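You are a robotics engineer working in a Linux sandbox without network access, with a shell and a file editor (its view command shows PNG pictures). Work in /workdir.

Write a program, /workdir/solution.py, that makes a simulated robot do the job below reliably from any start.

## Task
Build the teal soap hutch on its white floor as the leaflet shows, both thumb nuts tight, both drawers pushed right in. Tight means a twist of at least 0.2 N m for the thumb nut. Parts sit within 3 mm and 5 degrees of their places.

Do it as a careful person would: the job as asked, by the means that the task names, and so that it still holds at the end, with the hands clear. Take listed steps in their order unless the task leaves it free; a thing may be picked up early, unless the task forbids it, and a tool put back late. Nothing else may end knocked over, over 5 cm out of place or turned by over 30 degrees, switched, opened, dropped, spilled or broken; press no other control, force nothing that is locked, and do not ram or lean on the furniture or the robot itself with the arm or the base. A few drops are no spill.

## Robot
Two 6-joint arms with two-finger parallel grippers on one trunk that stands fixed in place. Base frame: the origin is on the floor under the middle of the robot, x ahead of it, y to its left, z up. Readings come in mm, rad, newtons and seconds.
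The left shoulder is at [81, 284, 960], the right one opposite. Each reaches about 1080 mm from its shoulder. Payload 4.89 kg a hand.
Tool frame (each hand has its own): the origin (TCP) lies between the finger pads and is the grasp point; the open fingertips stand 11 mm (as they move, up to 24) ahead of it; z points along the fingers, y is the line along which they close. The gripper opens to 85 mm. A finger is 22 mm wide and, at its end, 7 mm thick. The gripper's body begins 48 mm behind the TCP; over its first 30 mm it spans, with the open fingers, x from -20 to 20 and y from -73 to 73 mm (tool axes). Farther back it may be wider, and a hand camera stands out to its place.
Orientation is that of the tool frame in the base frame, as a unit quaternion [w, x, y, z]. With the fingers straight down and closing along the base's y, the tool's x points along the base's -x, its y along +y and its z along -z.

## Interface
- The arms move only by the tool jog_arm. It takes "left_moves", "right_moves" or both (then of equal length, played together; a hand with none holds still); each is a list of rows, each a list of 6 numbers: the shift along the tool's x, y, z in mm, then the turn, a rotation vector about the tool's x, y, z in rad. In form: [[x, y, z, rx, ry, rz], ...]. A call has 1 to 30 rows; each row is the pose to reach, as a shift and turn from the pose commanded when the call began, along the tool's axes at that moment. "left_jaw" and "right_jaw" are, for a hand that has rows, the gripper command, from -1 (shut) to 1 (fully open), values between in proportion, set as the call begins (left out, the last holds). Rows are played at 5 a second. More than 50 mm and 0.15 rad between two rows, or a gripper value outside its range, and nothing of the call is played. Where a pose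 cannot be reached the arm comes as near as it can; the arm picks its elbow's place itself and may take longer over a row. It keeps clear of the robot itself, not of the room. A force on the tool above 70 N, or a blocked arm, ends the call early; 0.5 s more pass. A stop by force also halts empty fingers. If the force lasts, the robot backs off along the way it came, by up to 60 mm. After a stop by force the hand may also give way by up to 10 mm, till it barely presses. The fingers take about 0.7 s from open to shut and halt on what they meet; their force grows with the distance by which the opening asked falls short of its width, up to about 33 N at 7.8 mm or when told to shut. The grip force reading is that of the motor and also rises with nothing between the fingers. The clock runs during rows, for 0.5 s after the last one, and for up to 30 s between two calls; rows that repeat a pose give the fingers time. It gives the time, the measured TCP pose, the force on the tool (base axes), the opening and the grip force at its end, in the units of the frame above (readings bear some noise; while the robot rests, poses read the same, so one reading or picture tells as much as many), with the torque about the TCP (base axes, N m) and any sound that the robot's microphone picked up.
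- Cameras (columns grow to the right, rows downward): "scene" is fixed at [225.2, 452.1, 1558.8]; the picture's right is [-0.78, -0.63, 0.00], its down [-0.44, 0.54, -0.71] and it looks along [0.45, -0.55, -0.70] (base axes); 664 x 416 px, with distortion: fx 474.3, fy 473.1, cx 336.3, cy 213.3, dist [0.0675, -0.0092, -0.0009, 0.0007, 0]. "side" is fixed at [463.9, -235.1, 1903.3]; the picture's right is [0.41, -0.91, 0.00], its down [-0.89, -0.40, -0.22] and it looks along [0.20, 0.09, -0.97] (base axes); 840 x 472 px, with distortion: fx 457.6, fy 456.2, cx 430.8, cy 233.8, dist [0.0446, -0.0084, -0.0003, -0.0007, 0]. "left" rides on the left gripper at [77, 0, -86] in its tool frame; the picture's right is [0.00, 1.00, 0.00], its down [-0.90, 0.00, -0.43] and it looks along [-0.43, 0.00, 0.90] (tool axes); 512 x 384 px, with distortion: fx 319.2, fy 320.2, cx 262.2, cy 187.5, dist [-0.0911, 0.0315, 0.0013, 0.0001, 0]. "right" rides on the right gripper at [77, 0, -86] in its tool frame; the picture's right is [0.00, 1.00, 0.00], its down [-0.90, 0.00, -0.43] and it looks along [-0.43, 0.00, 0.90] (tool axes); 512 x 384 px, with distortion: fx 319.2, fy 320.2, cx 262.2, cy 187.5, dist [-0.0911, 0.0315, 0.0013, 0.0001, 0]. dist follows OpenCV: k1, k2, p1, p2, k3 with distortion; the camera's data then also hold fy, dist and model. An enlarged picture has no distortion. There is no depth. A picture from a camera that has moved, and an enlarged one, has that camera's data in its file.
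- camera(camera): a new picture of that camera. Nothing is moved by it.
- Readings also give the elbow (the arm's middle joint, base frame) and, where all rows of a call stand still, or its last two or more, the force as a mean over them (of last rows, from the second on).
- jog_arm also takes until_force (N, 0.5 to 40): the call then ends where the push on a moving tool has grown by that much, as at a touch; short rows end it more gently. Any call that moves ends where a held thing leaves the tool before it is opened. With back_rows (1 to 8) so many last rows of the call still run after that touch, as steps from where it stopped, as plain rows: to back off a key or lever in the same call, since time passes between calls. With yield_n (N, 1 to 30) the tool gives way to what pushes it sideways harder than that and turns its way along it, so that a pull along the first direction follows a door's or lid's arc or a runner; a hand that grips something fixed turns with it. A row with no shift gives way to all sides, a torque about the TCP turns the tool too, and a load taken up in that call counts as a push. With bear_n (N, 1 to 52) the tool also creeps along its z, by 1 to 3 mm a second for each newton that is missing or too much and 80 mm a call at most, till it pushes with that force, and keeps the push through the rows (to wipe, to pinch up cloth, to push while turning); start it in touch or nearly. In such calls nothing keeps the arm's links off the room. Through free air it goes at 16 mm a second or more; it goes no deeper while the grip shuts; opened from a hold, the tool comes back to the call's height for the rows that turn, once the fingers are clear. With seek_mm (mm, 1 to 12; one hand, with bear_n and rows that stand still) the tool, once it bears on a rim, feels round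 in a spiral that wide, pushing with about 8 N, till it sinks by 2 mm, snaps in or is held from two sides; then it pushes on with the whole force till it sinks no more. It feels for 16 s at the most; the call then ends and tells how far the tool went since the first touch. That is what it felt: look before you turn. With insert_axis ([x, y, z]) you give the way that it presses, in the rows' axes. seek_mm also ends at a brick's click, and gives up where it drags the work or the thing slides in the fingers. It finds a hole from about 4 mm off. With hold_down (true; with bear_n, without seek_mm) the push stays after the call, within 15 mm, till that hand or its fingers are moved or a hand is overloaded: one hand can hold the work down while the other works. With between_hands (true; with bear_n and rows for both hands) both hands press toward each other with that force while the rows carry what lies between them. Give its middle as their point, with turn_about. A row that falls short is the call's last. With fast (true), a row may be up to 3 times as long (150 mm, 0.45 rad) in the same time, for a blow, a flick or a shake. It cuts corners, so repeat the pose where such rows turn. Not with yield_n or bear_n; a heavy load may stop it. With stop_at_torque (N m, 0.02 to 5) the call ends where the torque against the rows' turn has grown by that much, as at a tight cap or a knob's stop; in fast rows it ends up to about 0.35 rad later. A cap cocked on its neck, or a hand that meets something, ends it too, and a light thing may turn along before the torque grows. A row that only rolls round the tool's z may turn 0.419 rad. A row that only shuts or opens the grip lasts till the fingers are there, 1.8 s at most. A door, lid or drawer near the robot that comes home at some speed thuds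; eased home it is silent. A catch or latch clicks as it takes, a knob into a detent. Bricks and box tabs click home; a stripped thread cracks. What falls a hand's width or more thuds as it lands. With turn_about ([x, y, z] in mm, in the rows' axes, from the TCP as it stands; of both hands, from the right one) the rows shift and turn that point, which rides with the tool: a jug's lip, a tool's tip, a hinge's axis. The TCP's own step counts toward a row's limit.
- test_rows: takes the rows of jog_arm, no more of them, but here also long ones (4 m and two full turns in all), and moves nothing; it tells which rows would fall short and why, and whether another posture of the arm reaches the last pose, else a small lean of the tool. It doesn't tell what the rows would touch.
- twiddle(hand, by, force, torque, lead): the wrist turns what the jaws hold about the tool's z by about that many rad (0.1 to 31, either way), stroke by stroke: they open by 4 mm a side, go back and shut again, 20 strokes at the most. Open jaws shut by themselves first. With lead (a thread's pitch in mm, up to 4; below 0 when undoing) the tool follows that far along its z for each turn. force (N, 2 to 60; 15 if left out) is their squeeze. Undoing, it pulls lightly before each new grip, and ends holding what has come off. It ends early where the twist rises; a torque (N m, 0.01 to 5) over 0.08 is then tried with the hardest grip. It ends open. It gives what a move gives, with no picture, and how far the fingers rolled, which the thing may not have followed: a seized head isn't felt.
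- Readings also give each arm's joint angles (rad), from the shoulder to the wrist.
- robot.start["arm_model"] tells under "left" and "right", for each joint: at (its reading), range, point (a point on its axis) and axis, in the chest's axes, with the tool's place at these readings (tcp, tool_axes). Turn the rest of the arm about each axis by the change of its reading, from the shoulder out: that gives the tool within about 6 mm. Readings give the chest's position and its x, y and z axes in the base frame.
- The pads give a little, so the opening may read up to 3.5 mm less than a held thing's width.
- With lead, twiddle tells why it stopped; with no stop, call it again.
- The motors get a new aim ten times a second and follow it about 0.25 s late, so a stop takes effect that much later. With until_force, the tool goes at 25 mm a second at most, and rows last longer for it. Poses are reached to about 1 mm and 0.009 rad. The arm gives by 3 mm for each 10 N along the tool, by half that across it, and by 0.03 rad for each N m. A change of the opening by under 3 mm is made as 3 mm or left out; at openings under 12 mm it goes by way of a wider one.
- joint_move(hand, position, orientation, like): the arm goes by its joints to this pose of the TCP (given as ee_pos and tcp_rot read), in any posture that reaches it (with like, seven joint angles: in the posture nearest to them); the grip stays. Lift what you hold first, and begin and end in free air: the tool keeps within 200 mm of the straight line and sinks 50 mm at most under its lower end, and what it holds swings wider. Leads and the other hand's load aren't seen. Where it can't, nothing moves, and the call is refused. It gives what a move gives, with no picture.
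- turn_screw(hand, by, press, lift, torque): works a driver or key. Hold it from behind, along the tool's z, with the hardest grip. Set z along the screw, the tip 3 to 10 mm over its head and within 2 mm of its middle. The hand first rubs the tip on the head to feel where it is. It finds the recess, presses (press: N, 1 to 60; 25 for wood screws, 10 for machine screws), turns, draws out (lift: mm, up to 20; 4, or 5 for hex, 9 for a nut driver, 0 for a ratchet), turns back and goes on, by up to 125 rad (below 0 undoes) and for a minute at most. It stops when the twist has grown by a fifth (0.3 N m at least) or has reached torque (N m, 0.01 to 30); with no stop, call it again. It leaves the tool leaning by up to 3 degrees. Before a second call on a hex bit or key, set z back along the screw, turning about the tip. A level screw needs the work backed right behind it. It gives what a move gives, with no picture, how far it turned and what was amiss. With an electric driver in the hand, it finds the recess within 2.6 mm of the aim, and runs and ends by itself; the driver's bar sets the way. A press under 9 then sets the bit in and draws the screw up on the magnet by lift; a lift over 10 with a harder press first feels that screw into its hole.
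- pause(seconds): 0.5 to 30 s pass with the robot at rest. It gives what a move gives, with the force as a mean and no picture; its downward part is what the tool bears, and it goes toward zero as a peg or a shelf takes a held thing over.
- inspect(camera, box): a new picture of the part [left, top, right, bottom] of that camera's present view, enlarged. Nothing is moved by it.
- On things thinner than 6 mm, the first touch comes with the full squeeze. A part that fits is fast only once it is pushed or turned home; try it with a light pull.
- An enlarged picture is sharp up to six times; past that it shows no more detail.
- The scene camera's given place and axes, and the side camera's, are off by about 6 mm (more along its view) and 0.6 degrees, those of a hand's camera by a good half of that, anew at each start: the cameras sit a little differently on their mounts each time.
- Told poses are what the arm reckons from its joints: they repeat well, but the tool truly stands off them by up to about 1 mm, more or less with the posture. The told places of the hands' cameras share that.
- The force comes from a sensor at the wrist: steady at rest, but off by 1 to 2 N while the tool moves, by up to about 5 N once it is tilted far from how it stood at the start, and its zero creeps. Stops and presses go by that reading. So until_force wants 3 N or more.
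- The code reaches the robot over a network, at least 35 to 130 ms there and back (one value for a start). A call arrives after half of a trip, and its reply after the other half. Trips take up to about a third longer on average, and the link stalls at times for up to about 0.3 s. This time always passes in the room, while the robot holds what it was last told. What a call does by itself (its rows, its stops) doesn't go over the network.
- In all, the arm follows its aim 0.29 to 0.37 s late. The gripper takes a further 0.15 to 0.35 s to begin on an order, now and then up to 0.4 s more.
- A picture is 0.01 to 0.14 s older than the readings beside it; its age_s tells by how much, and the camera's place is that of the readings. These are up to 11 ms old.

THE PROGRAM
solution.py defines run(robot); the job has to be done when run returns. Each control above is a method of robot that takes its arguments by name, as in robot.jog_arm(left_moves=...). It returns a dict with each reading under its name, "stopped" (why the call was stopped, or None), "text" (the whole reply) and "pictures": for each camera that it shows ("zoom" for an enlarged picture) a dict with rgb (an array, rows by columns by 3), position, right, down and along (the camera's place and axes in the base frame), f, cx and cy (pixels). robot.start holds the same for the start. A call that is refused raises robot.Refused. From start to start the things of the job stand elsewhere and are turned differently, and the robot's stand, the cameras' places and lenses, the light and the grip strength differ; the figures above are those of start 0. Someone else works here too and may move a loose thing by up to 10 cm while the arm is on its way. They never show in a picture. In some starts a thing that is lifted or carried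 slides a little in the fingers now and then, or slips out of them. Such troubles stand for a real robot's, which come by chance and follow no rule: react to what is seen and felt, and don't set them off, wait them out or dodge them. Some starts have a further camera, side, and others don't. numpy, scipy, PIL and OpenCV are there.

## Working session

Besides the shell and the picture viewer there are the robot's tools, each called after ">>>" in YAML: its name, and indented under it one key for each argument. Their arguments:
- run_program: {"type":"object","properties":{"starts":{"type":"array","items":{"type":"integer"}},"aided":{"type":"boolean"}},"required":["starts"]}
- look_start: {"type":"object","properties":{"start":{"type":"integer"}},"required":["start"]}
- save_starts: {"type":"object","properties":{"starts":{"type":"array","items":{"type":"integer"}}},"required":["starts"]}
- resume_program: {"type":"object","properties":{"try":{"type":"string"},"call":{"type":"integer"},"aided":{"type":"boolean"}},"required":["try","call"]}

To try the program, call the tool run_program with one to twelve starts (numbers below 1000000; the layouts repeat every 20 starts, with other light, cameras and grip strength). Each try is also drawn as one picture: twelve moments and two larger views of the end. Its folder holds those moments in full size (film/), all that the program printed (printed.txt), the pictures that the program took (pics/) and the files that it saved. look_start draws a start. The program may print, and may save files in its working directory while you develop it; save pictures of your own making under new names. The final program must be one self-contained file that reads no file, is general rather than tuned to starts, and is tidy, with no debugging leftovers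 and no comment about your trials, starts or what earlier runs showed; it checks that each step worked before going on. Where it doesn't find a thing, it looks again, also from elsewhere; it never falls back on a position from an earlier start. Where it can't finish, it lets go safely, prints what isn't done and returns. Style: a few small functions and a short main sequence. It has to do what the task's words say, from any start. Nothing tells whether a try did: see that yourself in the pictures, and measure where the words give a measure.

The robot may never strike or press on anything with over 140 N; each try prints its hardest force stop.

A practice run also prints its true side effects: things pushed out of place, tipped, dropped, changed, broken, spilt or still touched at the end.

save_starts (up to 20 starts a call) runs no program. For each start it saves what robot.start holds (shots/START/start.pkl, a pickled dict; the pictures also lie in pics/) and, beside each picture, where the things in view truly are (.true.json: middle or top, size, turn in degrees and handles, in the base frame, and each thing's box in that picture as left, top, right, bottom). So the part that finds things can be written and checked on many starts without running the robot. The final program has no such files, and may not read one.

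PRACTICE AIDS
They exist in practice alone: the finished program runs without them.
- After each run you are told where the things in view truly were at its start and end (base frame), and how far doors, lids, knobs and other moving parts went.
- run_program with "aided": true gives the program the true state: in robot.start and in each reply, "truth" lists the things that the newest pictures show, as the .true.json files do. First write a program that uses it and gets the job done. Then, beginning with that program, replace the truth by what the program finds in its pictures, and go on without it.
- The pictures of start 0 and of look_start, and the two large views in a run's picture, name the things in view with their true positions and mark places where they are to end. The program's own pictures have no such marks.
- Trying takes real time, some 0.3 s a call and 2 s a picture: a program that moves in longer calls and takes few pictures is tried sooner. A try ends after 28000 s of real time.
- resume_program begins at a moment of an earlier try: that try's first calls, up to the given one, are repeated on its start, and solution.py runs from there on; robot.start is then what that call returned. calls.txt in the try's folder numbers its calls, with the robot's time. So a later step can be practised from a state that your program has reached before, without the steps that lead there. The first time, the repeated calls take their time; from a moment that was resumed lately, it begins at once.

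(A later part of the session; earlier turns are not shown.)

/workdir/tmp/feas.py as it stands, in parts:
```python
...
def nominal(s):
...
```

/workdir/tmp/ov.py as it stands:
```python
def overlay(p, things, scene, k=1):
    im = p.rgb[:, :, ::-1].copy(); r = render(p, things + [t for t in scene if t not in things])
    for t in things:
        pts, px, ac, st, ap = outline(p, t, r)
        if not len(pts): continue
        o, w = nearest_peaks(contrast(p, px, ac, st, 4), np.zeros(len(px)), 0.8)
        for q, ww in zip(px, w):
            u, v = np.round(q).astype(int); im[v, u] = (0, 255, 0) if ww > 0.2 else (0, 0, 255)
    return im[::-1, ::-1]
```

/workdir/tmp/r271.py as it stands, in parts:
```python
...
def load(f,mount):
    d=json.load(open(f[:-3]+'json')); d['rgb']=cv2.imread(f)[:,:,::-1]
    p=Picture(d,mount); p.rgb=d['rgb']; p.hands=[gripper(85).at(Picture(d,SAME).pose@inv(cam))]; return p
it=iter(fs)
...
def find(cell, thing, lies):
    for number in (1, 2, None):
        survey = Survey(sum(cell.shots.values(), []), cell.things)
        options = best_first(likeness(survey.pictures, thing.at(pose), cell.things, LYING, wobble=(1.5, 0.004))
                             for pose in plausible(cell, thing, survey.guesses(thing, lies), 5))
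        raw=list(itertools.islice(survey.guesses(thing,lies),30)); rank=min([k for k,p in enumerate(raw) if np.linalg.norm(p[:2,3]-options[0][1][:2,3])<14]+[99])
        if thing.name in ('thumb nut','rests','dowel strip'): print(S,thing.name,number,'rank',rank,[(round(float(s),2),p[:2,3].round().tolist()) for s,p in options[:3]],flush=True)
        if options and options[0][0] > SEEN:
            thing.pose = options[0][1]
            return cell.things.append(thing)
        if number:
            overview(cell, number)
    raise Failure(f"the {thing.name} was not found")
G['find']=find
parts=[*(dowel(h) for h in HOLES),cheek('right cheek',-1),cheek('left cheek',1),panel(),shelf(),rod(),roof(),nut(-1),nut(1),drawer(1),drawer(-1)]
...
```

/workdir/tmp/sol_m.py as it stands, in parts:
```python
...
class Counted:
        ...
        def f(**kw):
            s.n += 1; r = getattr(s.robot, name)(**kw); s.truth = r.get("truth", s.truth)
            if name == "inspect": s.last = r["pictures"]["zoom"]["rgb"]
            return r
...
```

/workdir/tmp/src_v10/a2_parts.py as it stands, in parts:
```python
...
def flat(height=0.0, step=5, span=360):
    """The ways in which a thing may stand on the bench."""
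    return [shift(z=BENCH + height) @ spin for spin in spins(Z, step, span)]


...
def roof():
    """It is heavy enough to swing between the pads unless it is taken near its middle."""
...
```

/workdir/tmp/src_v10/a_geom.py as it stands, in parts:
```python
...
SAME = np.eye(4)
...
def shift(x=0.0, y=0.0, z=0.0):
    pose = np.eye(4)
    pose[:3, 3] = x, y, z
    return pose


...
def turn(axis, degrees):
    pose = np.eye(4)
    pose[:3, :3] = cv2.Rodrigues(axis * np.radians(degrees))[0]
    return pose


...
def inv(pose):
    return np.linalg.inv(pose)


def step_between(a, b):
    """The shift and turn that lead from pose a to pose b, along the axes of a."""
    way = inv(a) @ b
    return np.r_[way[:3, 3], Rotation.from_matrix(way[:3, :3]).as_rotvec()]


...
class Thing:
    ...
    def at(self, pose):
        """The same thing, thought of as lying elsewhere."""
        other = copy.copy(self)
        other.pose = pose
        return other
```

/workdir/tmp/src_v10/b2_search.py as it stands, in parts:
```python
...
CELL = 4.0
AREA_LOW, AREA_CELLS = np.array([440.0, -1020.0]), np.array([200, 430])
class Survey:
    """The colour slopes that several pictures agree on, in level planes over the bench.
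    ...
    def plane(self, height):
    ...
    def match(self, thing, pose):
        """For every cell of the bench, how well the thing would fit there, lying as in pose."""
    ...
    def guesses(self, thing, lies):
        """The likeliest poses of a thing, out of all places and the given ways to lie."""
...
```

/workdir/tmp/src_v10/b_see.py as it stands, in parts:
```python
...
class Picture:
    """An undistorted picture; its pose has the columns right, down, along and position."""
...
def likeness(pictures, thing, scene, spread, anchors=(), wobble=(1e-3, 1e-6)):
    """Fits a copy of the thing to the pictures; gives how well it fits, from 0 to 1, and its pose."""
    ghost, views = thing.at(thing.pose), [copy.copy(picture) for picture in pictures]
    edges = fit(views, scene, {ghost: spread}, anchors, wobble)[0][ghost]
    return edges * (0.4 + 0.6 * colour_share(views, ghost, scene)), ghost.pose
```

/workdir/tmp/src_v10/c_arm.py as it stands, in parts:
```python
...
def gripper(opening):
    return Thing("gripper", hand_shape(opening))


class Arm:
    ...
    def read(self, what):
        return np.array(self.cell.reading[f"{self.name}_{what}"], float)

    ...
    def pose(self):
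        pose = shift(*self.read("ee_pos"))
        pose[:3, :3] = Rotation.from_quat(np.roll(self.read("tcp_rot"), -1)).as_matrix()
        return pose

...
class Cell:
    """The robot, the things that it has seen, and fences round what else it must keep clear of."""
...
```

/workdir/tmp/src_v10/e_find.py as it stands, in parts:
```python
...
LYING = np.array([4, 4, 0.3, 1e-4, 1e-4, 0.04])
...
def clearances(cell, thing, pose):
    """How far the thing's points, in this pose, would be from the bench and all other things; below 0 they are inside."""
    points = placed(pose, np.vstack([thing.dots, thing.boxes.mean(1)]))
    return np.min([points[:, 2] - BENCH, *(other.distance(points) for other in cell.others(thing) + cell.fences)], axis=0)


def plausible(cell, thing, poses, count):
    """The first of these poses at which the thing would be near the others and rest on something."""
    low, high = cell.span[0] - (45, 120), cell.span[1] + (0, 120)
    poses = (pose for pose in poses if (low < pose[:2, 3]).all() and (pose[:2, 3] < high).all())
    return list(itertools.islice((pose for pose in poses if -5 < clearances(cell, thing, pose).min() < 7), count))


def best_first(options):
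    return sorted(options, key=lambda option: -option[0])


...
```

>>> run_program:
  starts: [272,273,274,275,276,277,278,279]

```text
start 272: the program ran to its end; ended at 1890 s after 902 calls; force stops 0; side effects: none; picture: runs/038_start272/film.png
truly, at the start (base frame, mm): hutch dowel middle [700.0, 229.0, 762.0], turned -90.0 degrees; hutch dowel middle [700.0, 193.0, 762.0], turned -90.0 degrees; hutch dowel middle [700.0, 157.0, 762.0], turned -90.0 degrees; hutch dowel middle [700.0, 121.0, 762.0], turned -90.0 degrees; left cheek middle [880.0, 166.0, 840.0], turned -90.0 degrees; right cheek middle [880.0, 104.0, 840.0], turned -90.0 degrees; back panel middle [885.0, 235.0, 826.0], turned 0.0 degrees; divided shelf middle [949.0, -495.0, 761.0], turned -89.0 degrees; token drawer middle [751.0, -415.0, 765.0], turned -95.0 degrees; token drawer middle [749.0, -607.0, 765.0], turned -83.0 degrees; gallery rod middle [895.0, 35.0, 769.0], turned 0.0 degrees; hutch roof middle [759.0, -180.0, 761.0], turned -89.0 degrees; thumb nut middle [679.0, -73.0, 748.0], turned -81.0 degrees; thumb nut middle [756.0, 114.0, 748.0], turned 13.0 degrees
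truly, at the end (base frame, mm): hutch dowel middle [846.0, -44.0, 763.0], turned -158.0 degrees; hutch dowel middle [941.0, -45.0, 762.0], turned -154.0 degrees; hutch dowel middle [846.0, -314.0, 764.0], turned 106.0 degrees; hutch dowel middle [941.0, -315.0, 763.0], turned 177.0 degrees; left cheek middle [901.0, -49.0, 853.0], turned -91.0 degrees; right cheek middle [901.0, -311.0, 853.0], turned -91.0 degrees; back panel middle [975.0, -181.0, 839.0], turned -90.0 degrees; divided shelf middle [894.0, -180.0, 839.0], turned -90.0 degrees; token drawer middle [886.0, -114.0, 783.0], turned -90.0 degrees; token drawer middle [887.0, -245.0, 783.0], turned -90.0 degrees; gallery rod middle [841.0, -181.0, 850.0], turned 90.0 degrees; hutch roof middle [948.0, -179.0, 944.0], turned -90.0 degrees; thumb nut middle [936.0, -315.0, 946.0], turned -53.0 degrees; thumb nut middle [936.0, -45.0, 946.0], turned 56.0 degrees
The thumb nut is tight: it took 0.34 N m.
The thumb nut is tight: it took 0.35 N m.
Trying again: the drawer is not where it was.

start 273: the program ran to its end; ended at 1501 s after 629 calls; force stops 0; side effects: none; picture: runs/038_start273/film.png
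truly, at the start (base frame, mm): hutch dowel middle [650.0, 279.0, 762.0], turned -90.0 degrees; hutch dowel middle [650.0, 243.0, 762.0], turned -90.0 degrees; hutch dowel middle [650.0, 207.0, 762.0], turned -90.0 degrees; hutch dowel middle [650.0, 171.0, 762.0], turned -90.0 degrees; left cheek middle [830.0, 216.0, 840.0], turned -90.0 degrees; right cheek middle [830.0, 154.0, 840.0], turned -90.0 degrees; back panel middle [835.0, 285.0, 826.0], turned 0.0 degrees; divided shelf middle [903.0, -455.0, 761.0], turned -92.0 degrees; token drawer middle [698.0, -414.0, 765.0], turned -93.0 degrees; token drawer middle [703.0, -599.0, 765.0], turned -154.0 degrees; gallery rod middle [845.0, 85.0, 769.0], turned 0.0 degrees; hutch roof middle [660.0, -133.0, 761.0], turned -89.0 degrees; thumb nut middle [699.0, 136.0, 748.0], turned -69.0 degrees; thumb nut middle [641.0, 96.0, 748.0], turned -117.0 degrees; hutch floor middle [850.0, -130.0, 755.0], turned -90.0 degrees
truly, at the end (base frame, mm): hutch dowel middle [794.0, 5.0, 763.0], turned -94.0 degrees; hutch dowel middle [889.0, 5.0, 763.0], turned -142.0 degrees; hutch dowel middle [795.0, -264.0, 764.0], turned -49.0 degrees; hutch dowel middle [890.0, -264.0, 763.0], turned -79.0 degrees; left cheek middle [849.0, 1.0, 853.0], turned -90.0 degrees; right cheek middle [850.0, -260.0, 853.0], turned -90.0 degrees; back panel middle [924.0, -130.0, 839.0], turned 90.0 degrees; divided shelf middle [843.0, -130.0, 839.0], turned -90.0 degrees; token drawer middle [834.0, -64.0, 783.0], turned -90.0 degrees; token drawer middle [835.0, -196.0, 783.0], turned -90.0 degrees; gallery rod middle [790.0, -131.0, 850.0], turned 90.0 degrees; hutch roof middle [897.0, -130.0, 944.0], turned -90.0 degrees;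 thumb nut middle [884.0, 5.0, 946.0], turned -83.0 degrees; thumb nut middle [885.0, -264.0, 946.0], turned -158.0 degrees
The thumb nut is tight: it took 0.49 N m.
The thumb nut is tight: it took 0.34 N m.

start 274: the program ran to its end; ended at 190 s after 44 calls; force stops 0; side effects: none; picture: runs/038_start274/film.png
truly, at the start (base frame, mm): hutch dowel middle [650.0, 129.0, 762.0], turned -90.0 degrees; hutch dowel middle [650.0, 93.0, 762.0], turned -90.0 degrees; hutch dowel middle [650.0, 57.0, 762.0], turned -90.0 degrees; hutch dowel middle [650.0, 21.0, 762.0], turned -90.0 degrees; left cheek middle [830.0, 66.0, 840.0], turned -90.0 degrees; right cheek middle [830.0, 4.0, 840.0], turned -90.0 degrees; back panel middle [835.0, 135.0, 826.0], turned 0.0 degrees; divided shelf middle [911.0, -593.0, 761.0], turned -92.0 degrees; token drawer middle [723.0, -526.0, 765.0], turned -86.0 degrees; token drawer middle [715.0, -721.0, 765.0], turned 178.0 degrees; gallery rod middle [845.0, -65.0, 769.0], turned 0.0 degrees; hutch roof middle [702.0, -262.0, 761.0], turned -91.0 degrees; thumb nut middle [631.0, -71.0, 748.0], turned 160.0 degrees; thumb nut middle [716.0, 64.0, 748.0], turned -179.0 degrees; hutch floor middle [850.0, -280.0, 755.0], turned -90.0 degrees
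truly, at the end (base frame, mm): hutch dowel middle [650.0, 129.0, 762.0], turned -90.0 degrees; hutch dowel middle [650.0, 93.0, 762.0], turned -90.0 degrees; hutch dowel middle [650.0, 57.0, 762.0], turned -90.0 degrees; hutch dowel middle [650.0, 21.0, 762.0], turned -90.0 degrees; left cheek middle [830.0, 66.0, 840.0], turned -90.0 degrees; right cheek middle [830.0, 4.0, 840.0], turned -90.0 degrees; back panel middle [835.0, 135.0, 826.0], turned 0.0 degrees; divided shelf middle [911.0, -593.0, 761.0], turned -92.0 degrees; token drawer middle [723.0, -526.0, 765.0], turned -86.0 degrees; token drawer middle [715.0, -721.0, 765.0], turned 178.0 degrees; gallery rod middle [845.0, -65.0, 769.0], turned 0.0 degrees; hutch roof middle [702.0, -262.0, 761.0], turned -91.0 degrees; thumb nut middle [631.0, -71.0, 748.0], turned 160.0 degrees; thumb nut middle [716.0, 64.0, 748.0], turned -179.0 degrees
Stopped: the dowel strip was not found. Not done: dowel, dowel, dowel, dowel, right cheek, left cheek, back panel, shelf, rod, roof, thumb nut, thumb nut, drawer, drawer

start 275: the program ran to its end; ended at 1523 s after 698 calls; force stops 0; side effects: none; picture: runs/038_start275/film.png
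truly, at the start (base frame, mm): hutch dowel middle [650.0, 329.0, 762.0], turned -90.0 degrees; hutch dowel middle [650.0, 293.0, 762.0], turned -90.0 degrees; hutch dowel middle [650.0, 257.0, 762.0], turned -90.0 degrees; hutch dowel middle [650.0, 221.0, 762.0], turned -90.0 degrees; left cheek middle [830.0, 266.0, 840.0], turned -90.0 degrees; right cheek middle [830.0, 204.0, 840.0], turned -90.0 degrees; back panel middle [835.0, 335.0, 826.0], turned 0.0 degrees; divided shelf middle [933.0, -451.0, 761.0], turned -80.0 degrees; token drawer middle [711.0, -325.0, 765.0], turned -90.0 degrees; token drawer middle [720.0, -543.0, 765.0], turned -164.0 degrees; gallery rod middle [845.0, 135.0, 769.0], turned 0.0 degrees; hutch roof middle [668.0, -95.0, 761.0], turned -87.0 degrees; thumb nut middle [622.0, 96.0, 748.0], turned -99.0 degrees; thumb nut middle [684.0, 129.0, 748.0], turned -17.0 degrees
truly, at the end (base frame, mm): hutch dowel middle [795.0, 55.0, 762.0], turned -134.0 degrees; hutch dowel middle [890.0, 55.0, 763.0], turned 159.0 degrees; hutch dowel middle [794.0, -215.0, 762.0], turned -101.0 degrees; hutch dowel middle [889.0, -215.0, 762.0], turned -69.0 degrees; left cheek middle [850.0, 51.0, 853.0], turned -91.0 degrees; right cheek middle [849.0, -211.0, 853.0], turned -90.0 degrees; back panel middle [924.0, -80.0, 839.0], turned -90.0 degrees; divided shelf middle [843.0, -80.0, 839.0], turned -90.0 degrees; token drawer middle [835.0, -14.0, 783.0], turned -90.0 degrees; token drawer middle [835.0, -146.0, 783.0], turned -90.0 degrees; gallery rod middle [790.0, -81.0, 850.0], turned -90.0 degrees; hutch roof middle [897.0, -80.0, 944.0], turned -90.0 degrees; thumb nut middle [884.0, -215.0, 946.0], turned -55.0 degrees; thumb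 nut middle [885.0, 55.0, 946.0], turned -25.0 degrees
The thumb nut is tight: it took 0.45 N m.
The thumb nut is tight: it took 0.26 N m.

start 276: the program ran to its end; ended at 1960 s after 774 calls; force stops 0; side effects: none; picture: runs/038_start276/film.png
truly, at the start (base frame, mm): hutch dowel middle [700.0, 329.0, 762.0], turned -90.0 degrees; hutch dowel middle [700.0, 293.0, 762.0], turned -90.0 degrees; hutch dowel middle [700.0, 257.0, 762.0], turned -90.0 degrees; hutch dowel middle [700.0, 221.0, 762.0], turned -90.0 degrees; left cheek middle [880.0, 266.0, 840.0], turned -90.0 degrees; right cheek middle [880.0, 204.0, 840.0], turned -90.0 degrees; back panel middle [885.0, 335.0, 826.0], turned 0.0 degrees; divided shelf middle [1002.0, -438.0, 761.0], turned -89.0 degrees; token drawer middle [803.0, -336.0, 765.0], turned -79.0 degrees; token drawer middle [778.0, -539.0, 765.0], turned 127.0 degrees; gallery rod middle [895.0, 135.0, 769.0], turned 0.0 degrees; hutch roof middle [731.0, -72.0, 761.0], turned -93.0 degrees; thumb nut middle [672.0, 120.0, 748.0], turned -77.0 degrees; thumb nut middle [753.0, 241.0, 748.0], turned -121.0 degrees; hutch floor middle [900.0, -80.0, 755.0], turned -90.0 degrees
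truly, at the end (base frame, mm): hutch dowel middle [845.0, 55.0, 763.0], turned -127.0 degrees; hutch dowel middle [940.0, 54.0, 763.0], turned 177.0 degrees; hutch dowel middle [845.0, -216.0, 763.0], turned 157.0 degrees; hutch dowel middle [940.0, -216.0, 763.0], turned -77.0 degrees; left cheek middle [901.0, 50.0, 853.0], turned -90.0 degrees; right cheek middle [900.0, -212.0, 853.0], turned -90.0 degrees; back panel middle [975.0, -81.0, 839.0], turned -90.0 degrees; divided shelf middle [893.0, -81.0, 839.0], turned -90.0 degrees; token drawer middle [886.0, -14.0, 783.0], turned -90.0 degrees; token drawer middle [886.0, -146.0, 783.0], turned -90.0 degrees; gallery rod middle [840.0, -81.0, 850.0], turned -90.0 degrees; hutch roof middle [948.0, -80.0, 944.0], turned -90.0 degrees; thumb nut middle [935.0, -216.0, 946.0], turned -113.0 degrees; thumb nut middle [936.0, 54.0, 946.0], turned 49.0 degrees
Trying again: the roof slipped out of the fingers.
The thumb nut is tight: it took 0.38 N m.
Trying again: the thumb nut slipped out of the fingers.
Trying again: the thumb nut slipped out of the fingers.
The thumb nut is tight: it took 0.48 N m.

start 277: the program ran to its end; ended at 1451 s after 641 calls; force stops 0; side effects: none; picture: runs/038_start277/film.png
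truly, at the start (base frame, mm): hutch dowel middle [700.0, 329.0, 762.0], turned -90.0 degrees; hutch dowel middle [700.0, 293.0, 762.0], turned -90.0 degrees; hutch dowel middle [700.0, 257.0, 762.0], turned -90.0 degrees; hutch dowel middle [700.0, 221.0, 762.0], turned -90.0 degrees; left cheek middle [880.0, 266.0, 840.0], turned -90.0 degrees; right cheek middle [880.0, 204.0, 840.0], turned -90.0 degrees; back panel middle [885.0, 335.0, 826.0], turned 0.0 degrees; divided shelf middle [969.0, -429.0, 761.0], turned -90.0 degrees; token drawer middle [767.0, -309.0, 765.0], turned -90.0 degrees; token drawer middle [763.0, -544.0, 765.0], turned -45.0 degrees; gallery rod middle [895.0, 135.0, 769.0], turned 0.0 degrees; hutch roof middle [706.0, -70.0, 761.0], turned -91.0 degrees; thumb nut middle [706.0, 144.0, 748.0], turned -61.0 degrees; thumb nut middle [740.0, 270.0, 748.0], turned -136.0 degrees
truly, at the end (base frame, mm): hutch dowel middle [846.0, 56.0, 763.0], turned -99.0 degrees; hutch dowel middle [941.0, 55.0, 763.0], turned 172.0 degrees; hutch dowel middle [846.0, -214.0, 764.0], turned -76.0 degrees; hutch dowel middle [941.0, -215.0, 763.0], turned -134.0 degrees; left cheek middle [901.0, 51.0, 853.0], turned -90.0 degrees; right cheek middle [901.0, -210.0, 853.0], turned -91.0 degrees; back panel middle [975.0, -80.0, 839.0], turned -90.0 degrees; divided shelf middle [894.0, -79.0, 839.0], turned -90.0 degrees; token drawer middle [886.0, -14.0, 783.0], turned -90.0 degrees; token drawer middle [887.0, -145.0, 783.0], turned -90.0 degrees; gallery rod middle [841.0, -80.0, 850.0], turned -90.0 degrees; hutch roof middle [948.0, -80.0, 944.0], turned -90.0 degrees; thumb nut middle [936.0, -215.0, 946.0], turned -116.0 degrees;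 thumb nut middle [936.0, 55.0, 946.0], turned -157.0 degrees
The thumb nut is tight: it took 0.42 N m.
The thumb nut is tight: it took 0.52 N m.

start 278: the program ran to its end; ended at 1911 s after 907 calls; force stops 0; side effects: none; picture: runs/038_start278/film.png
truly, at the start (base frame, mm): hutch dowel middle [700.0, 279.0, 762.0], turned -90.0 degrees; hutch dowel middle [700.0, 243.0, 762.0], turned -90.0 degrees; hutch dowel middle [700.0, 207.0, 762.0], turned -90.0 degrees; hutch dowel middle [700.0, 171.0, 762.0], turned -90.0 degrees; left cheek middle [880.0, 216.0, 840.0], turned -90.0 degrees; right cheek middle [880.0, 154.0, 840.0], turned -90.0 degrees; back panel middle [885.0, 285.0, 826.0], turned 0.0 degrees; divided shelf middle [975.0, -457.0, 761.0], turned 88.0 degrees; token drawer middle [758.0, -385.0, 765.0], turned -85.0 degrees; token drawer middle [772.0, -574.0, 765.0], turned 20.0 degrees; gallery rod middle [895.0, 85.0, 769.0], turned 0.0 degrees; hutch roof middle [728.0, -142.0, 761.0], turned -102.0 degrees; thumb nut middle [738.0, 50.0, 748.0], turned 155.0 degrees; thumb nut middle [751.0, 131.0, 748.0], turned 67.0 degrees
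truly, at the end (base frame, mm): hutch dowel middle [845.0, 5.0, 763.0], turned -151.0 degrees; hutch dowel middle [941.0, 4.0, 763.0], turned -143.0 degrees; hutch dowel middle [845.0, -265.0, 763.0], turned -48.0 degrees; hutch dowel middle [940.0, -266.0, 763.0], turned -163.0 degrees; left cheek middle [901.0, 0.0, 853.0], turned -91.0 degrees; right cheek middle [901.0, -262.0, 853.0], turned -91.0 degrees; back panel middle [975.0, -132.0, 839.0], turned -90.0 degrees; divided shelf middle [894.0, -131.0, 839.0], turned -90.0 degrees; token drawer middle [886.0, -65.0, 783.0], turned -90.0 degrees; token drawer middle [886.0, -195.0, 783.0], turned -90.0 degrees; gallery rod middle [840.0, -131.0, 850.0], turned 90.0 degrees; hutch roof middle [948.0, -130.0, 944.0], turned -90.0 degrees; thumb nut middle [936.0, -266.0, 946.0], turned -159.0 degrees; thumb nut middle [936.0, 4.0, 946.0], turned 39.0 degrees
Trying again: the right cheek slipped out of the fingers.
Trying again: the shelf does not sit right in the fingers.
Trying again: the shelf slipped out of the fingers.
Trying again: the shelf does not sit right in the fingers.
The thumb nut is tight: it took 0.44 N m.
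The thumb nut is tight: it took 0.42 N m.

start 279: the program ran to its end; ended at 1630 s after 760 calls; force stops 0; side effects: none; picture: runs/038_start279/film.png
truly, at the start (base frame, mm): hutch dowel middle [650.0, 129.0, 762.0], turned -90.0 degrees; hutch dowel middle [650.0, 93.0, 762.0], turned -90.0 degrees; hutch dowel middle [650.0, 57.0, 762.0], turned -90.0 degrees; hutch dowel middle [650.0, 21.0, 762.0], turned -90.0 degrees; left cheek middle [830.0, 66.0, 840.0], turned -90.0 degrees; right cheek middle [830.0, 4.0, 840.0], turned -90.0 degrees; back panel middle [835.0, 135.0, 826.0], turned 0.0 degrees; divided shelf middle [905.0, -605.0, 761.0], turned -90.0 degrees; token drawer middle [708.0, -525.0, 765.0], turned -89.0 degrees; token drawer middle [712.0, -734.0, 765.0], turned -175.0 degrees; gallery rod middle [845.0, -65.0, 769.0], turned 0.0 degrees; hutch roof middle [678.0, -294.0, 761.0], turned -85.0 degrees; thumb nut middle [627.0, -100.0, 748.0], turned 21.0 degrees; thumb nut middle [615.0, -38.0, 748.0], turned 21.0 degrees; hutch floor middle [850.0, -280.0, 755.0], turned -90.0 degrees
truly, at the end (base frame, mm): hutch dowel middle [795.0, -145.0, 763.0], turned -22.0 degrees; hutch dowel middle [890.0, -145.0, 763.0], turned -173.0 degrees; hutch dowel middle [795.0, -415.0, 763.0], turned -96.0 degrees; hutch dowel middle [890.0, -415.0, 763.0], turned -65.0 degrees; left cheek middle [850.0, -149.0, 853.0], turned -90.0 degrees; right cheek middle [850.0, -411.0, 853.0], turned -90.0 degrees; back panel middle [925.0, -280.0, 839.0], turned 90.0 degrees; divided shelf middle [843.0, -281.0, 839.0], turned -90.0 degrees; token drawer middle [836.0, -215.0, 783.0], turned -90.0 degrees; token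 drawer middle [836.0, -345.0, 783.0], turned -90.0 degrees; gallery rod middle [790.0, -282.0, 850.0], turned 90.0 degrees; hutch roof middle [898.0, -279.0, 944.0], turned -90.0 degrees; thumb nut middle [885.0, -415.0, 946.0], turned -97.0 degrees; thumb nut middle [885.0, -145.0, 946.0], turned -26.0 degrees
The thumb nut is tight: it took 0.30 N m.
The thumb nut is tight: it took 0.26 N m.
```

```bash
cd /workdir/tmp; sed -i "s/if thing.name in ('thumb nut','rests','dowel strip'): print/print/; s/options\[:3\]/options[:5]/" r271.py; (OMP_NUM_THREADS=1 timeout 400 python r271.py 274 > r274.txt 2>&1 &) ; cd ..; ls runs/038_start274/pics | grep zoom.png | tr '\n' ' '; python - <<'E'
import cv2,numpy as np,glob
fs=sorted(glob.glob('runs/038_start274/pics/*zoom.png'))
ims=[cv2.resize(cv2.imread(f)[::-1,::-1],(512,384)) for f in fs[:12]]
cv2.imwrite('tmp/v.png',np.vstack([np.hstack(ims[k:k+3]) for k in (0,3,6,9)]))
E
```

```text
003_zoom.png 004_zoom.png 008_zoom.png 009_zoom.png 013_zoom.png 016_zoom.png 018_zoom.png 021_zoom.png 026_zoom.png 028_zoom.png 031_zoom.png 033_zoom.png 037_zoom.png 038_zoom.png 042_zoom.png 043_zoom.png 047_zoom.png 048_zoom.png 052_zoom.png 053_zoom.png 
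```

View /workdir/tmp/v.png

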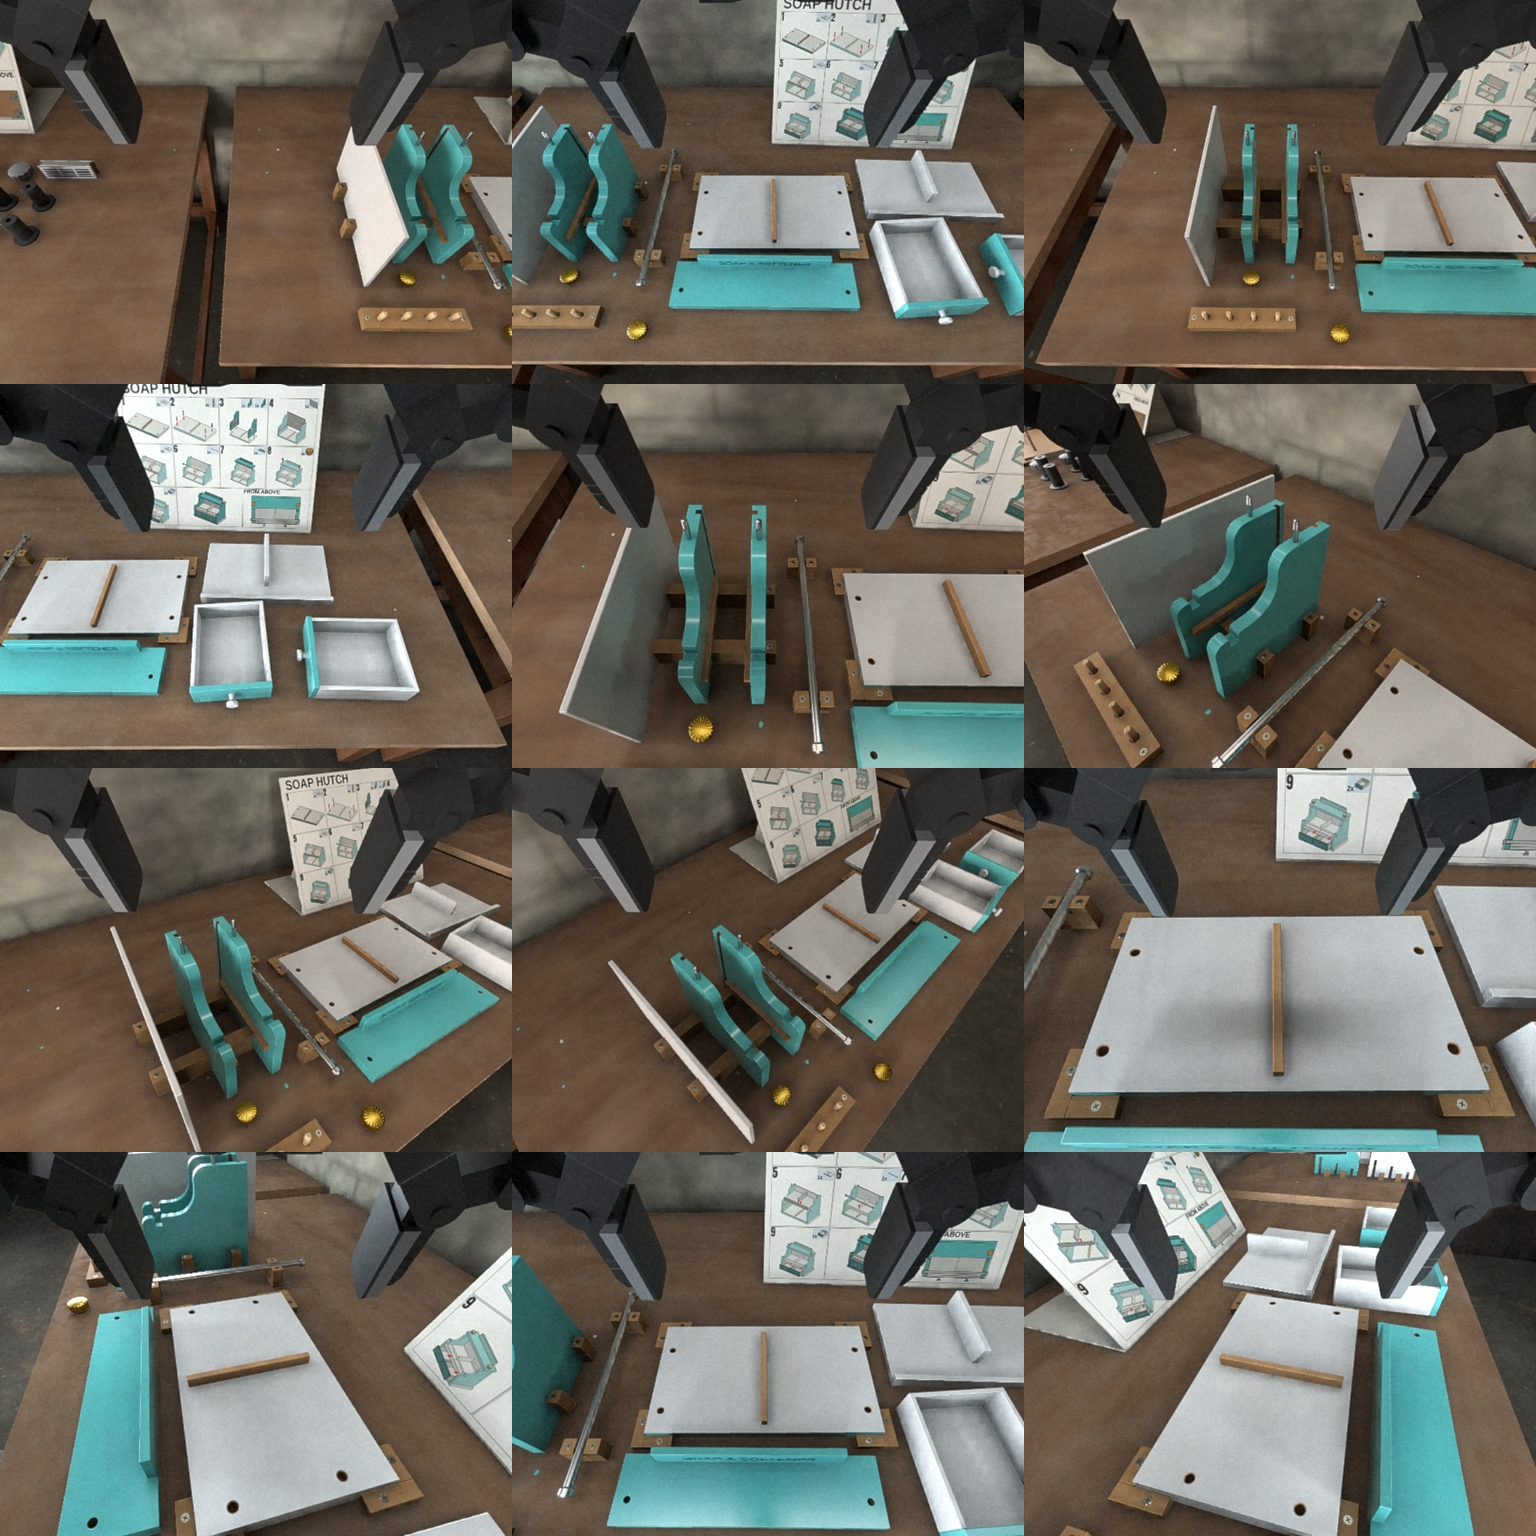

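```bash
cd /workdir/tmp; for i in $(seq 60); do pgrep -f r271.py >/dev/null || break; sleep 3; done; cat r274.txt; grep -n "def strip_shape" -A6 ../src/a2_parts.py; grep -n "def flat" -A5 ../src/*.py
```

```text
274 floor 1 rank 0 [(0.46, [847.0, -286.0]), (0.3, [821.0, -549.0]), (0.11, [667.0, -230.0]), (0.11, [666.0, -268.0]), (0.09, [665.0, -290.0])]
274 roof 1 rank 0 [(0.71, [700.0, -267.0]), (0.42, [699.0, -267.0]), (0.35, [698.0, -244.0]), (0.31, [696.0, -288.0]), (0.25, [698.0, -209.0])]
274 shelf 1 rank 0 [(0.88, [908.0, -597.0]), (0.87, [912.0, -597.0]), (0.52, [922.0, -598.0]), (0.49, [906.0, -596.0]), (0.37, [782.0, -538.0])]
274 drawer 1 rank 1 [(0.91, [714.0, -733.0]), (0.55, [714.0, -732.0]), (0.51, [731.0, -529.0]), (0.36, [714.0, -515.0]), (0.35, [716.0, -588.0])]
274 drawer 1 rank 0 [(0.51, [731.0, -529.0]), (0.4, [713.0, -513.0]), (0.36, [714.0, -515.0]), (0.14, [1013.0, 30.0]), (0.14, [987.0, 31.0])]
274 comb 1 rank 0 [(0.8, [829.0, -5.0]), (0.35, [846.0, -5.0]), (0.31, [811.0, -6.0]), (0.25, [879.0, -6.0]), (0.22, [911.0, -6.0])]
274 rests 1 rank 0 [(0.8, [845.0, -67.0]), (0.46, [863.0, -67.0]), (0.34, [900.0, -66.0]), (0.32, [808.0, -66.0]), (0.29, [927.0, -66.0])]
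274 dowel strip 1 rank 19 [(0.3, [830.0, 359.0]), (0.26, [805.0, 358.0]), (0.26, [851.0, 361.0]), (0.18, [767.0, 353.0]), (0.14, [734.0, 348.0])]
274 dowel strip 2 rank 20 [(0.25, [807.0, 363.0]), (0.21, [771.0, 365.0]), (0.13, [741.0, 358.0]), (0.12, [669.0, 456.0]), (0.11, [653.0, 455.0])]
274 dowel strip None rank 22 [(0.26, [705.0, 443.0]), (0.22, [769.0, 361.0]), (0.19, [676.0, 445.0]), (0.19, [636.0, 448.0]), (0.19, [728.0, 361.0])]
the dowel strip was not found
23:def strip_shape():
24-    return [box("wood", both(30), both(160), (-5, 12.5)), *(peg("dark", (0, y), 10.3, 2, 12.5, 12.55) for y in PEGS),
25-            *(peg("white", (0, y), 7, 2, 12.5, 12.55) for y in (-72, 72))]
26-
27-
28-def comb_shape():
29-    bars = [(x - 9, x + 9) for x in (-24.5, 60.5)]
../src/a2_parts.py:125:def flat(height=0.0, step=5, span=360):
../src/a2_parts.py-126-    """The ways in which a thing may stand on the bench."""
../src/a2_parts.py-127-    return [shift(z=BENCH + height) @ spin for spin in spins(Z, step, span)]
../src/a2_parts.py-128-
../src/a2_parts.py-129-
../src/a2_parts.py-130-def spun(rest, step, span):
```

```bash
cd /workdir/tmp; python - <<'E'
s=open('r271.py').read()
s=s.replace("        survey = Survey(sum(cell.shots.values(), []), cell.things)\n","""        survey = Survey(sum(cell.shots.values(), []), cell.things)
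        if thing.name=='dowel strip':
            slim=lambda t:(t.name,t.solids,t.pose)
            pickle.dump(([slim(t) for t in cell.things],slim(thing),[(p.file,p.pose,p.hands[0].pose) for p in survey.pictures]),open(f'strip{S}.pkl','wb'))
            print([step_between(SAME,a.mount).round(4).tolist() for a in cell.arms],[(t.name,t.pose[:3,3].round(1).tolist()) for t in cell.things])
            gs=list(itertools.islice(survey.guesses(thing,lies),60))
            for k,g in enumerate(gs): print(k,g[:2,3],round(np.degrees(np.arctan2(g[1,0],g[0,0]))),round(clearances(cell,thing,g).min(),1),end=' | ')
            true=shift(650,75,745); sc=survey.match(thing,shift(z=745)); i,j=((true[:2,3]-AREA_LOW)/CELL).round().astype(int)-45
            print('\\nmatch',(100*sc[i-3:i+4,j-3:j+4]).round(),sc.max(),likeness(survey.pictures,thing.at(true),cell.things,LYING,wobble=(1.5,0.004)))
            pl=survey.plane(757); cv2.imwrite('v.png',cv2.resize((128+250*np.vstack([pl[k] for k in (0,2,3,5)])[:, :]).clip(0,255).astype(np.uint8)[::-1,::-1],None,fx=1.6,fy=1.6)); sys.exit()
""").replace("p.rgb=d['rgb'];","p.rgb=d['rgb']; p.file=f;")
open('r274.py','w').write(s)
E
time OMP_NUM_THREADS=1 python r274.py 274 | tail -16
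```

```text
274 drawer 1 rank 1 [(0.91, [714.0, -733.0]), (0.55, [714.0, -732.0]), (0.51, [731.0, -529.0]), (0.36, [714.0, -515.0]), (0.35, [716.0, -588.0])]
274 drawer 1 rank 0 [(0.51, [731.0, -529.0]), (0.4, [713.0, -513.0]), (0.36, [714.0, -515.0]), (0.14, [1013.0, 30.0]), (0.14, [987.0, 31.0])]
274 comb 1 rank 0 [(0.8, [829.0, -5.0]), (0.35, [846.0, -5.0]), (0.31, [811.0, -6.0]), (0.25, [879.0, -6.0]), (0.22, [911.0, -6.0])]
274 rests 1 rank 0 [(0.8, [845.0, -67.0]), (0.46, [863.0, -67.0]), (0.34, [900.0, -66.0]), (0.32, [808.0, -66.0]), (0.29, [927.0, -66.0])]
[[-2.2322, -0.1428, 1.5641, -0.0029, -0.002, -0.005], [1.6169, -0.1619, -4.3434, -0.0038, 0.0026, 0.0053]] [('floor', [849.3, -281.8, 740.0]), ('roof', [701.4, -263.4, 740.0]), ('shelf', [909.3, -593.3, 740.0]), ('drawer', [713.5, -730.3, 740.0]), ('drawer', [730.6, -526.2, 740.0]), ('comb', [829.2, -2.2, 744.9]), ('right cheek', [829.9, -2.4, 744.9]), ('left cheek', [830.2, 67.7, 744.9]), ('back panel', [835.4, 133.1, 744.9]), ('rests', [844.8, -66.9, 769.0]), ('rod', [844.8, -66.9, 769.0])]
0 [652.  76.] 0 -10.4 | 1 [656.  72.] 175 -13.3 | 2 [652.  40.] 0 -10.4 | 3 [652. 108.] 0 -10.4 | 4 [700.  52.] 135 -14.6 | 5 [652. 108.] 175 -17.3 | 6 [652.  44.] 175 -17.3 | 7 [720.  20.] 105 -8.6 | 8 [652. 144.] 0 -10.4 | 9 [648.   4.] 175 -17.6 | 10 [720. -16.] 75 -8.6 | 11 [696.  92.] 40 -14.3 | 12 [652.   4.] 0 -10.4 | 13 [768. 352.] 95 0.0 | 14 [672. 352.] 95 -33.1 | 15 [632. -68.] 165 -33.3 | 16 [704. 352.] 95 -17.6 | 17 [804. 352.] 95 0.0 | 18 [732. 352.] 95 0.0 | 19 [828. 352.] 95 0.0 | 20 [720. 164.] 105 -8.5 | 21 [656. 144.] 175 -13.3 | 22 [852. 352.] 95 0.0 | 23 [708. -40.] 55 -13.5 | 24 [644. -20.] 175 -17.6 | 25 [928. 352.] 95 0.0 | 26 [888. 348.] 95 0.0 | 27 [672. 452.] 85 0.0 | 28 [704.  -4.] 165 -0.6 |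 29 [648. 408.] 90 -17.6 | 30 [720. 132.] 80 -8.8 | 31 [652. 180.] 0 -10.4 | 32 [648. 352.] 95 -40.1 | 33 [968. 352.] 95 0.0 | 34 [752. 400.] 85 0.0 | 35 [676. 400.] 85 -17.6 | 36 [700. 452.] 85 0.0 | 37 [672. 112.] 45 -17.6 | 38 [648.  52.] 100 -40.1 | 39 [680. -64.] 25 -14.8 | 40 [676. 212.] 160 -12.8 | 41 [724. 452.] 85 0.0 | 42 [992. 348.] 95 0.0 | 43 [708. 192.] 130 -10.3 | 44 [648. 456.] 85 0.0 | 45 [656. 180.] 175 -13.3 | 46 [748. 456.] 85 0.0 | 47 [676.  28.] 130 -17.6 | 48 [648.  84.] 75 -40.1 | 49 [700. 400.] 85 -17.6 | 50 [652. 216.] 0 -10.4 | 51 [720.  56.] 90 -7.4 | 52 [816. 456.] 85 0.0 | 53 [708.  68.] 10 0.0 | 54 [624.  68.] 20 -40.1 | 55 [704.  20.] 0 0.0 | 56 [784. 452.] 85 0.0 | 57 [ 996. -396.] 0 -0.0 | 58 [652. -72.] 0 -10.4 | 59 [624. 352.] 95 -40.1 | 
match [[-4. -5. -6. -6. -7. -6. -5.]
 [-3. -6. -9. -9. -8. -6. -4.]
 [-1. -2. -1. -2. -3. -1. -1.]
 [ 8. 13. 25. 25. 15. 11. 12.]
 [13. 18. 32. 33. 22. 17. 18.]
 [12. 13. 16. 18. 15. 14. 14.]
 [ 6.  4.  2.  3.  4.  5.  6.]] 0.33299327 (np.float64(0.8083403502350286), array([[  1. ,   0. ,   0. , 651. ],
       [ -0. ,   1. ,  -0. ,  72.8],
       [ -0. ,   0. ,   1. , 745. ],
       [  0. ,   0. ,   0. ,   1. ]]))
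real	1m4.115s
user	1m2.363s
sys	0m0.729s
```

View /workdir/tmp/v.png

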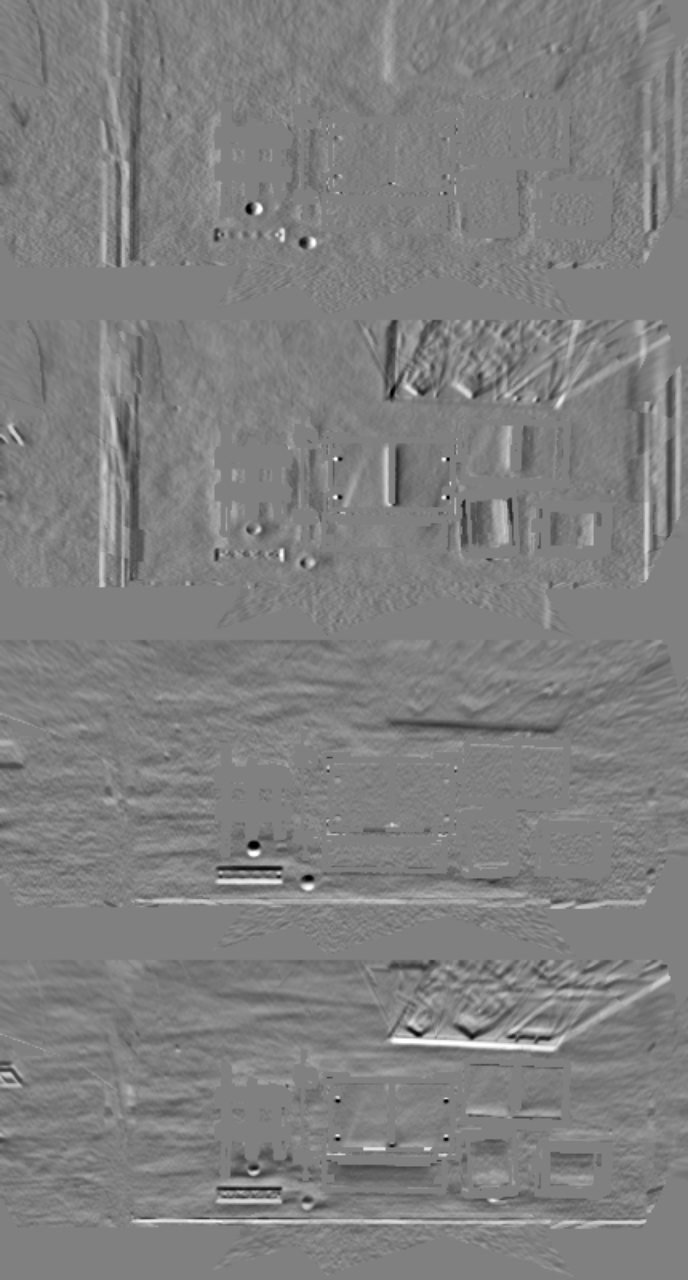

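```bash
cd /workdir/tmp; cat > fl.py <<'E'
from feas import *
import cv2,json,glob
c0,_=nominal(0); cam=c0.arms[0].camera
def load(f):
    d=json.load(open(f[:-3]+'json')); d['rgb']=cv2.imread(f)[:,:,::-1]
    p=Picture(d,SAME); p.hands=[gripper(85).at(p.pose@inv(cam))]; return p
yaw=lambda p:round(np.degrees(np.arctan2(p[1,0],p[0,0])))
for S in map(int,sys.argv[1:]):
    D=sorted(glob.glob(f'/workdir/runs/*_start{S}'))[-1]; pics=[load(f) for f in sorted(glob.glob(f'{D}/pics/*_zoom.png'))[:4]]
    c=Cell(type('R',(),{'start':pickle.load(open(f'/workdir/shots/{S%20}/start.pkl','rb'))}))
    def go(thing,lies,n):
        sv=Survey(pics,c.things); o=[(*likeness(pics,thing.at(p),c.things,LYING,wobble=(1.5,0.004)),k) for k,p in enumerate(plausible(c,thing,sv.guesses(thing,lies),n))]
        o=best_first(o); thing.pose=o[0][1]
        return ' '.join(f'{s:.2f}#{k}({p[0,3]:.0f},{p[1,3]:.0f},{yaw(p)})' for s,p,k in o[:2])
    out=f'{S} '
    if S==274: out+='old '+go(c.floor,flat(),5)+' | '
    half=[l@turn(Z,-90) for l in flat(span=180)]
    out+='half '+go(c.floor,half,5)
    if S in (274,272,279):
        r=roof(); out+=' | roof '+go(r,r.lies,5); c.things.append(r); out+=' floor '+go(c.floor,half,5)
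    print(out,flush=True)
E
time (OMP_NUM_THREADS=1 python fl.py 274 272 273 275 276 277 278 260 261 > f1.txt & OMP_NUM_THREADS=1 python fl.py 279 262 263 264 265 266 267 268 269 270 271 > f2.txt; wait); cat f1.txt f2.txt; grep -n "def floor_shape" -A8 ../src/a2_parts.py
```

```text
274 old 0.46#0(847,-286,-180) 0.30#4(821,-549,-92) | half 0.84#1(848,-284,0) 0.30#0(821,-549,-92) | roof 0.68#0(701,-266,-1) 0.33#2(699,-290,-1) floor 0.86#0(848,-282,0) 0.30#1(821,-549,-92)
272 half 0.88#0(898,-183,0) 0.27#1(896,-203,0) | roof 0.84#0(759,-183,1) 0.41#3(761,-184,-179) floor 0.93#0(898,-183,0) 0.25#4(784,-693,6)
273 half 0.95#0(845,-132,0) 0.36#1(848,-149,0)
275 half 0.94#0(845,-80,0) 0.38#1(846,-100,0)
276 half 0.74#0(899,-80,0) 0.37#1(863,-82,-4)
277 half 0.91#0(901,-82,0) 0.36#1(842,-83,-1)
278 half 0.93#0(898,-133,0) 0.37#1(898,-149,0)
260 half 0.95#0(847,-127,0) 0.40#1(798,-128,0)
261 half 0.94#0(848,-132,0) 0.39#3(848,-115,0)
279 half 0.93#0(846,-280,0) 0.34#2(845,-260,0) | roof 0.79#0(674,-294,5) 0.46#3(677,-293,-175) floor 0.93#0(846,-280,0) 0.34#1(845,-260,0)
262 half 0.94#0(849,-80,0) 0.42#2(813,-80,1)
263 half 0.86#0(852,-83,0) 0.29#3(821,-85,0)
264 half 0.94#0(847,-131,0) 0.39#1(847,-148,0)
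265 half 0.90#0(849,-278,0) 0.41#1(830,-278,-1)
266 half 0.94#0(848,-83,0) 0.32#3(984,-329,-87)
267 half 0.93#0(845,-276,0) 0.34#2(845,-255,0)
268 half 0.93#0(847,-79,0) 0.43#1(812,-77,0)
269 half 0.94#0(840,-129,0) 0.43#3(814,-129,2)
270 half 0.81#0(850,-81,0) 0.33#3(799,-82,-2)
271 half 0.80#0(852,-77,0) 0.27#1(788,-77,-1)
12:def floor_shape():
13-    jig = [unmarked(box("wood", (x * i, 103 * i), (y * j, 168 * j), (0, 11)))
14-           for i in (-1, 1) for j in (-1, 1) for x, y in ((48, 150.5), (85.5, 111))]
15-    return [box("white", (-84.9, 85), both(300), (0, 18)), box("teal", (-85, -84.9), both(300), (0, 17.9)),
16-            box("wood", (-75, 65), both(8), (18, 29.5)), *(peg("dark", hole, 10.3, 2, 18, 18.05) for hole in HOLES), *jig]
17-
18-
19-def dowel_shape():
20-    return [turned("wood", (0, 0), (5.3, 8, 8, 5.3), (0, 2.5, 32.5, 35))]
real	0m44.916s
user	1m20.559s
sys	0m0.594s
```

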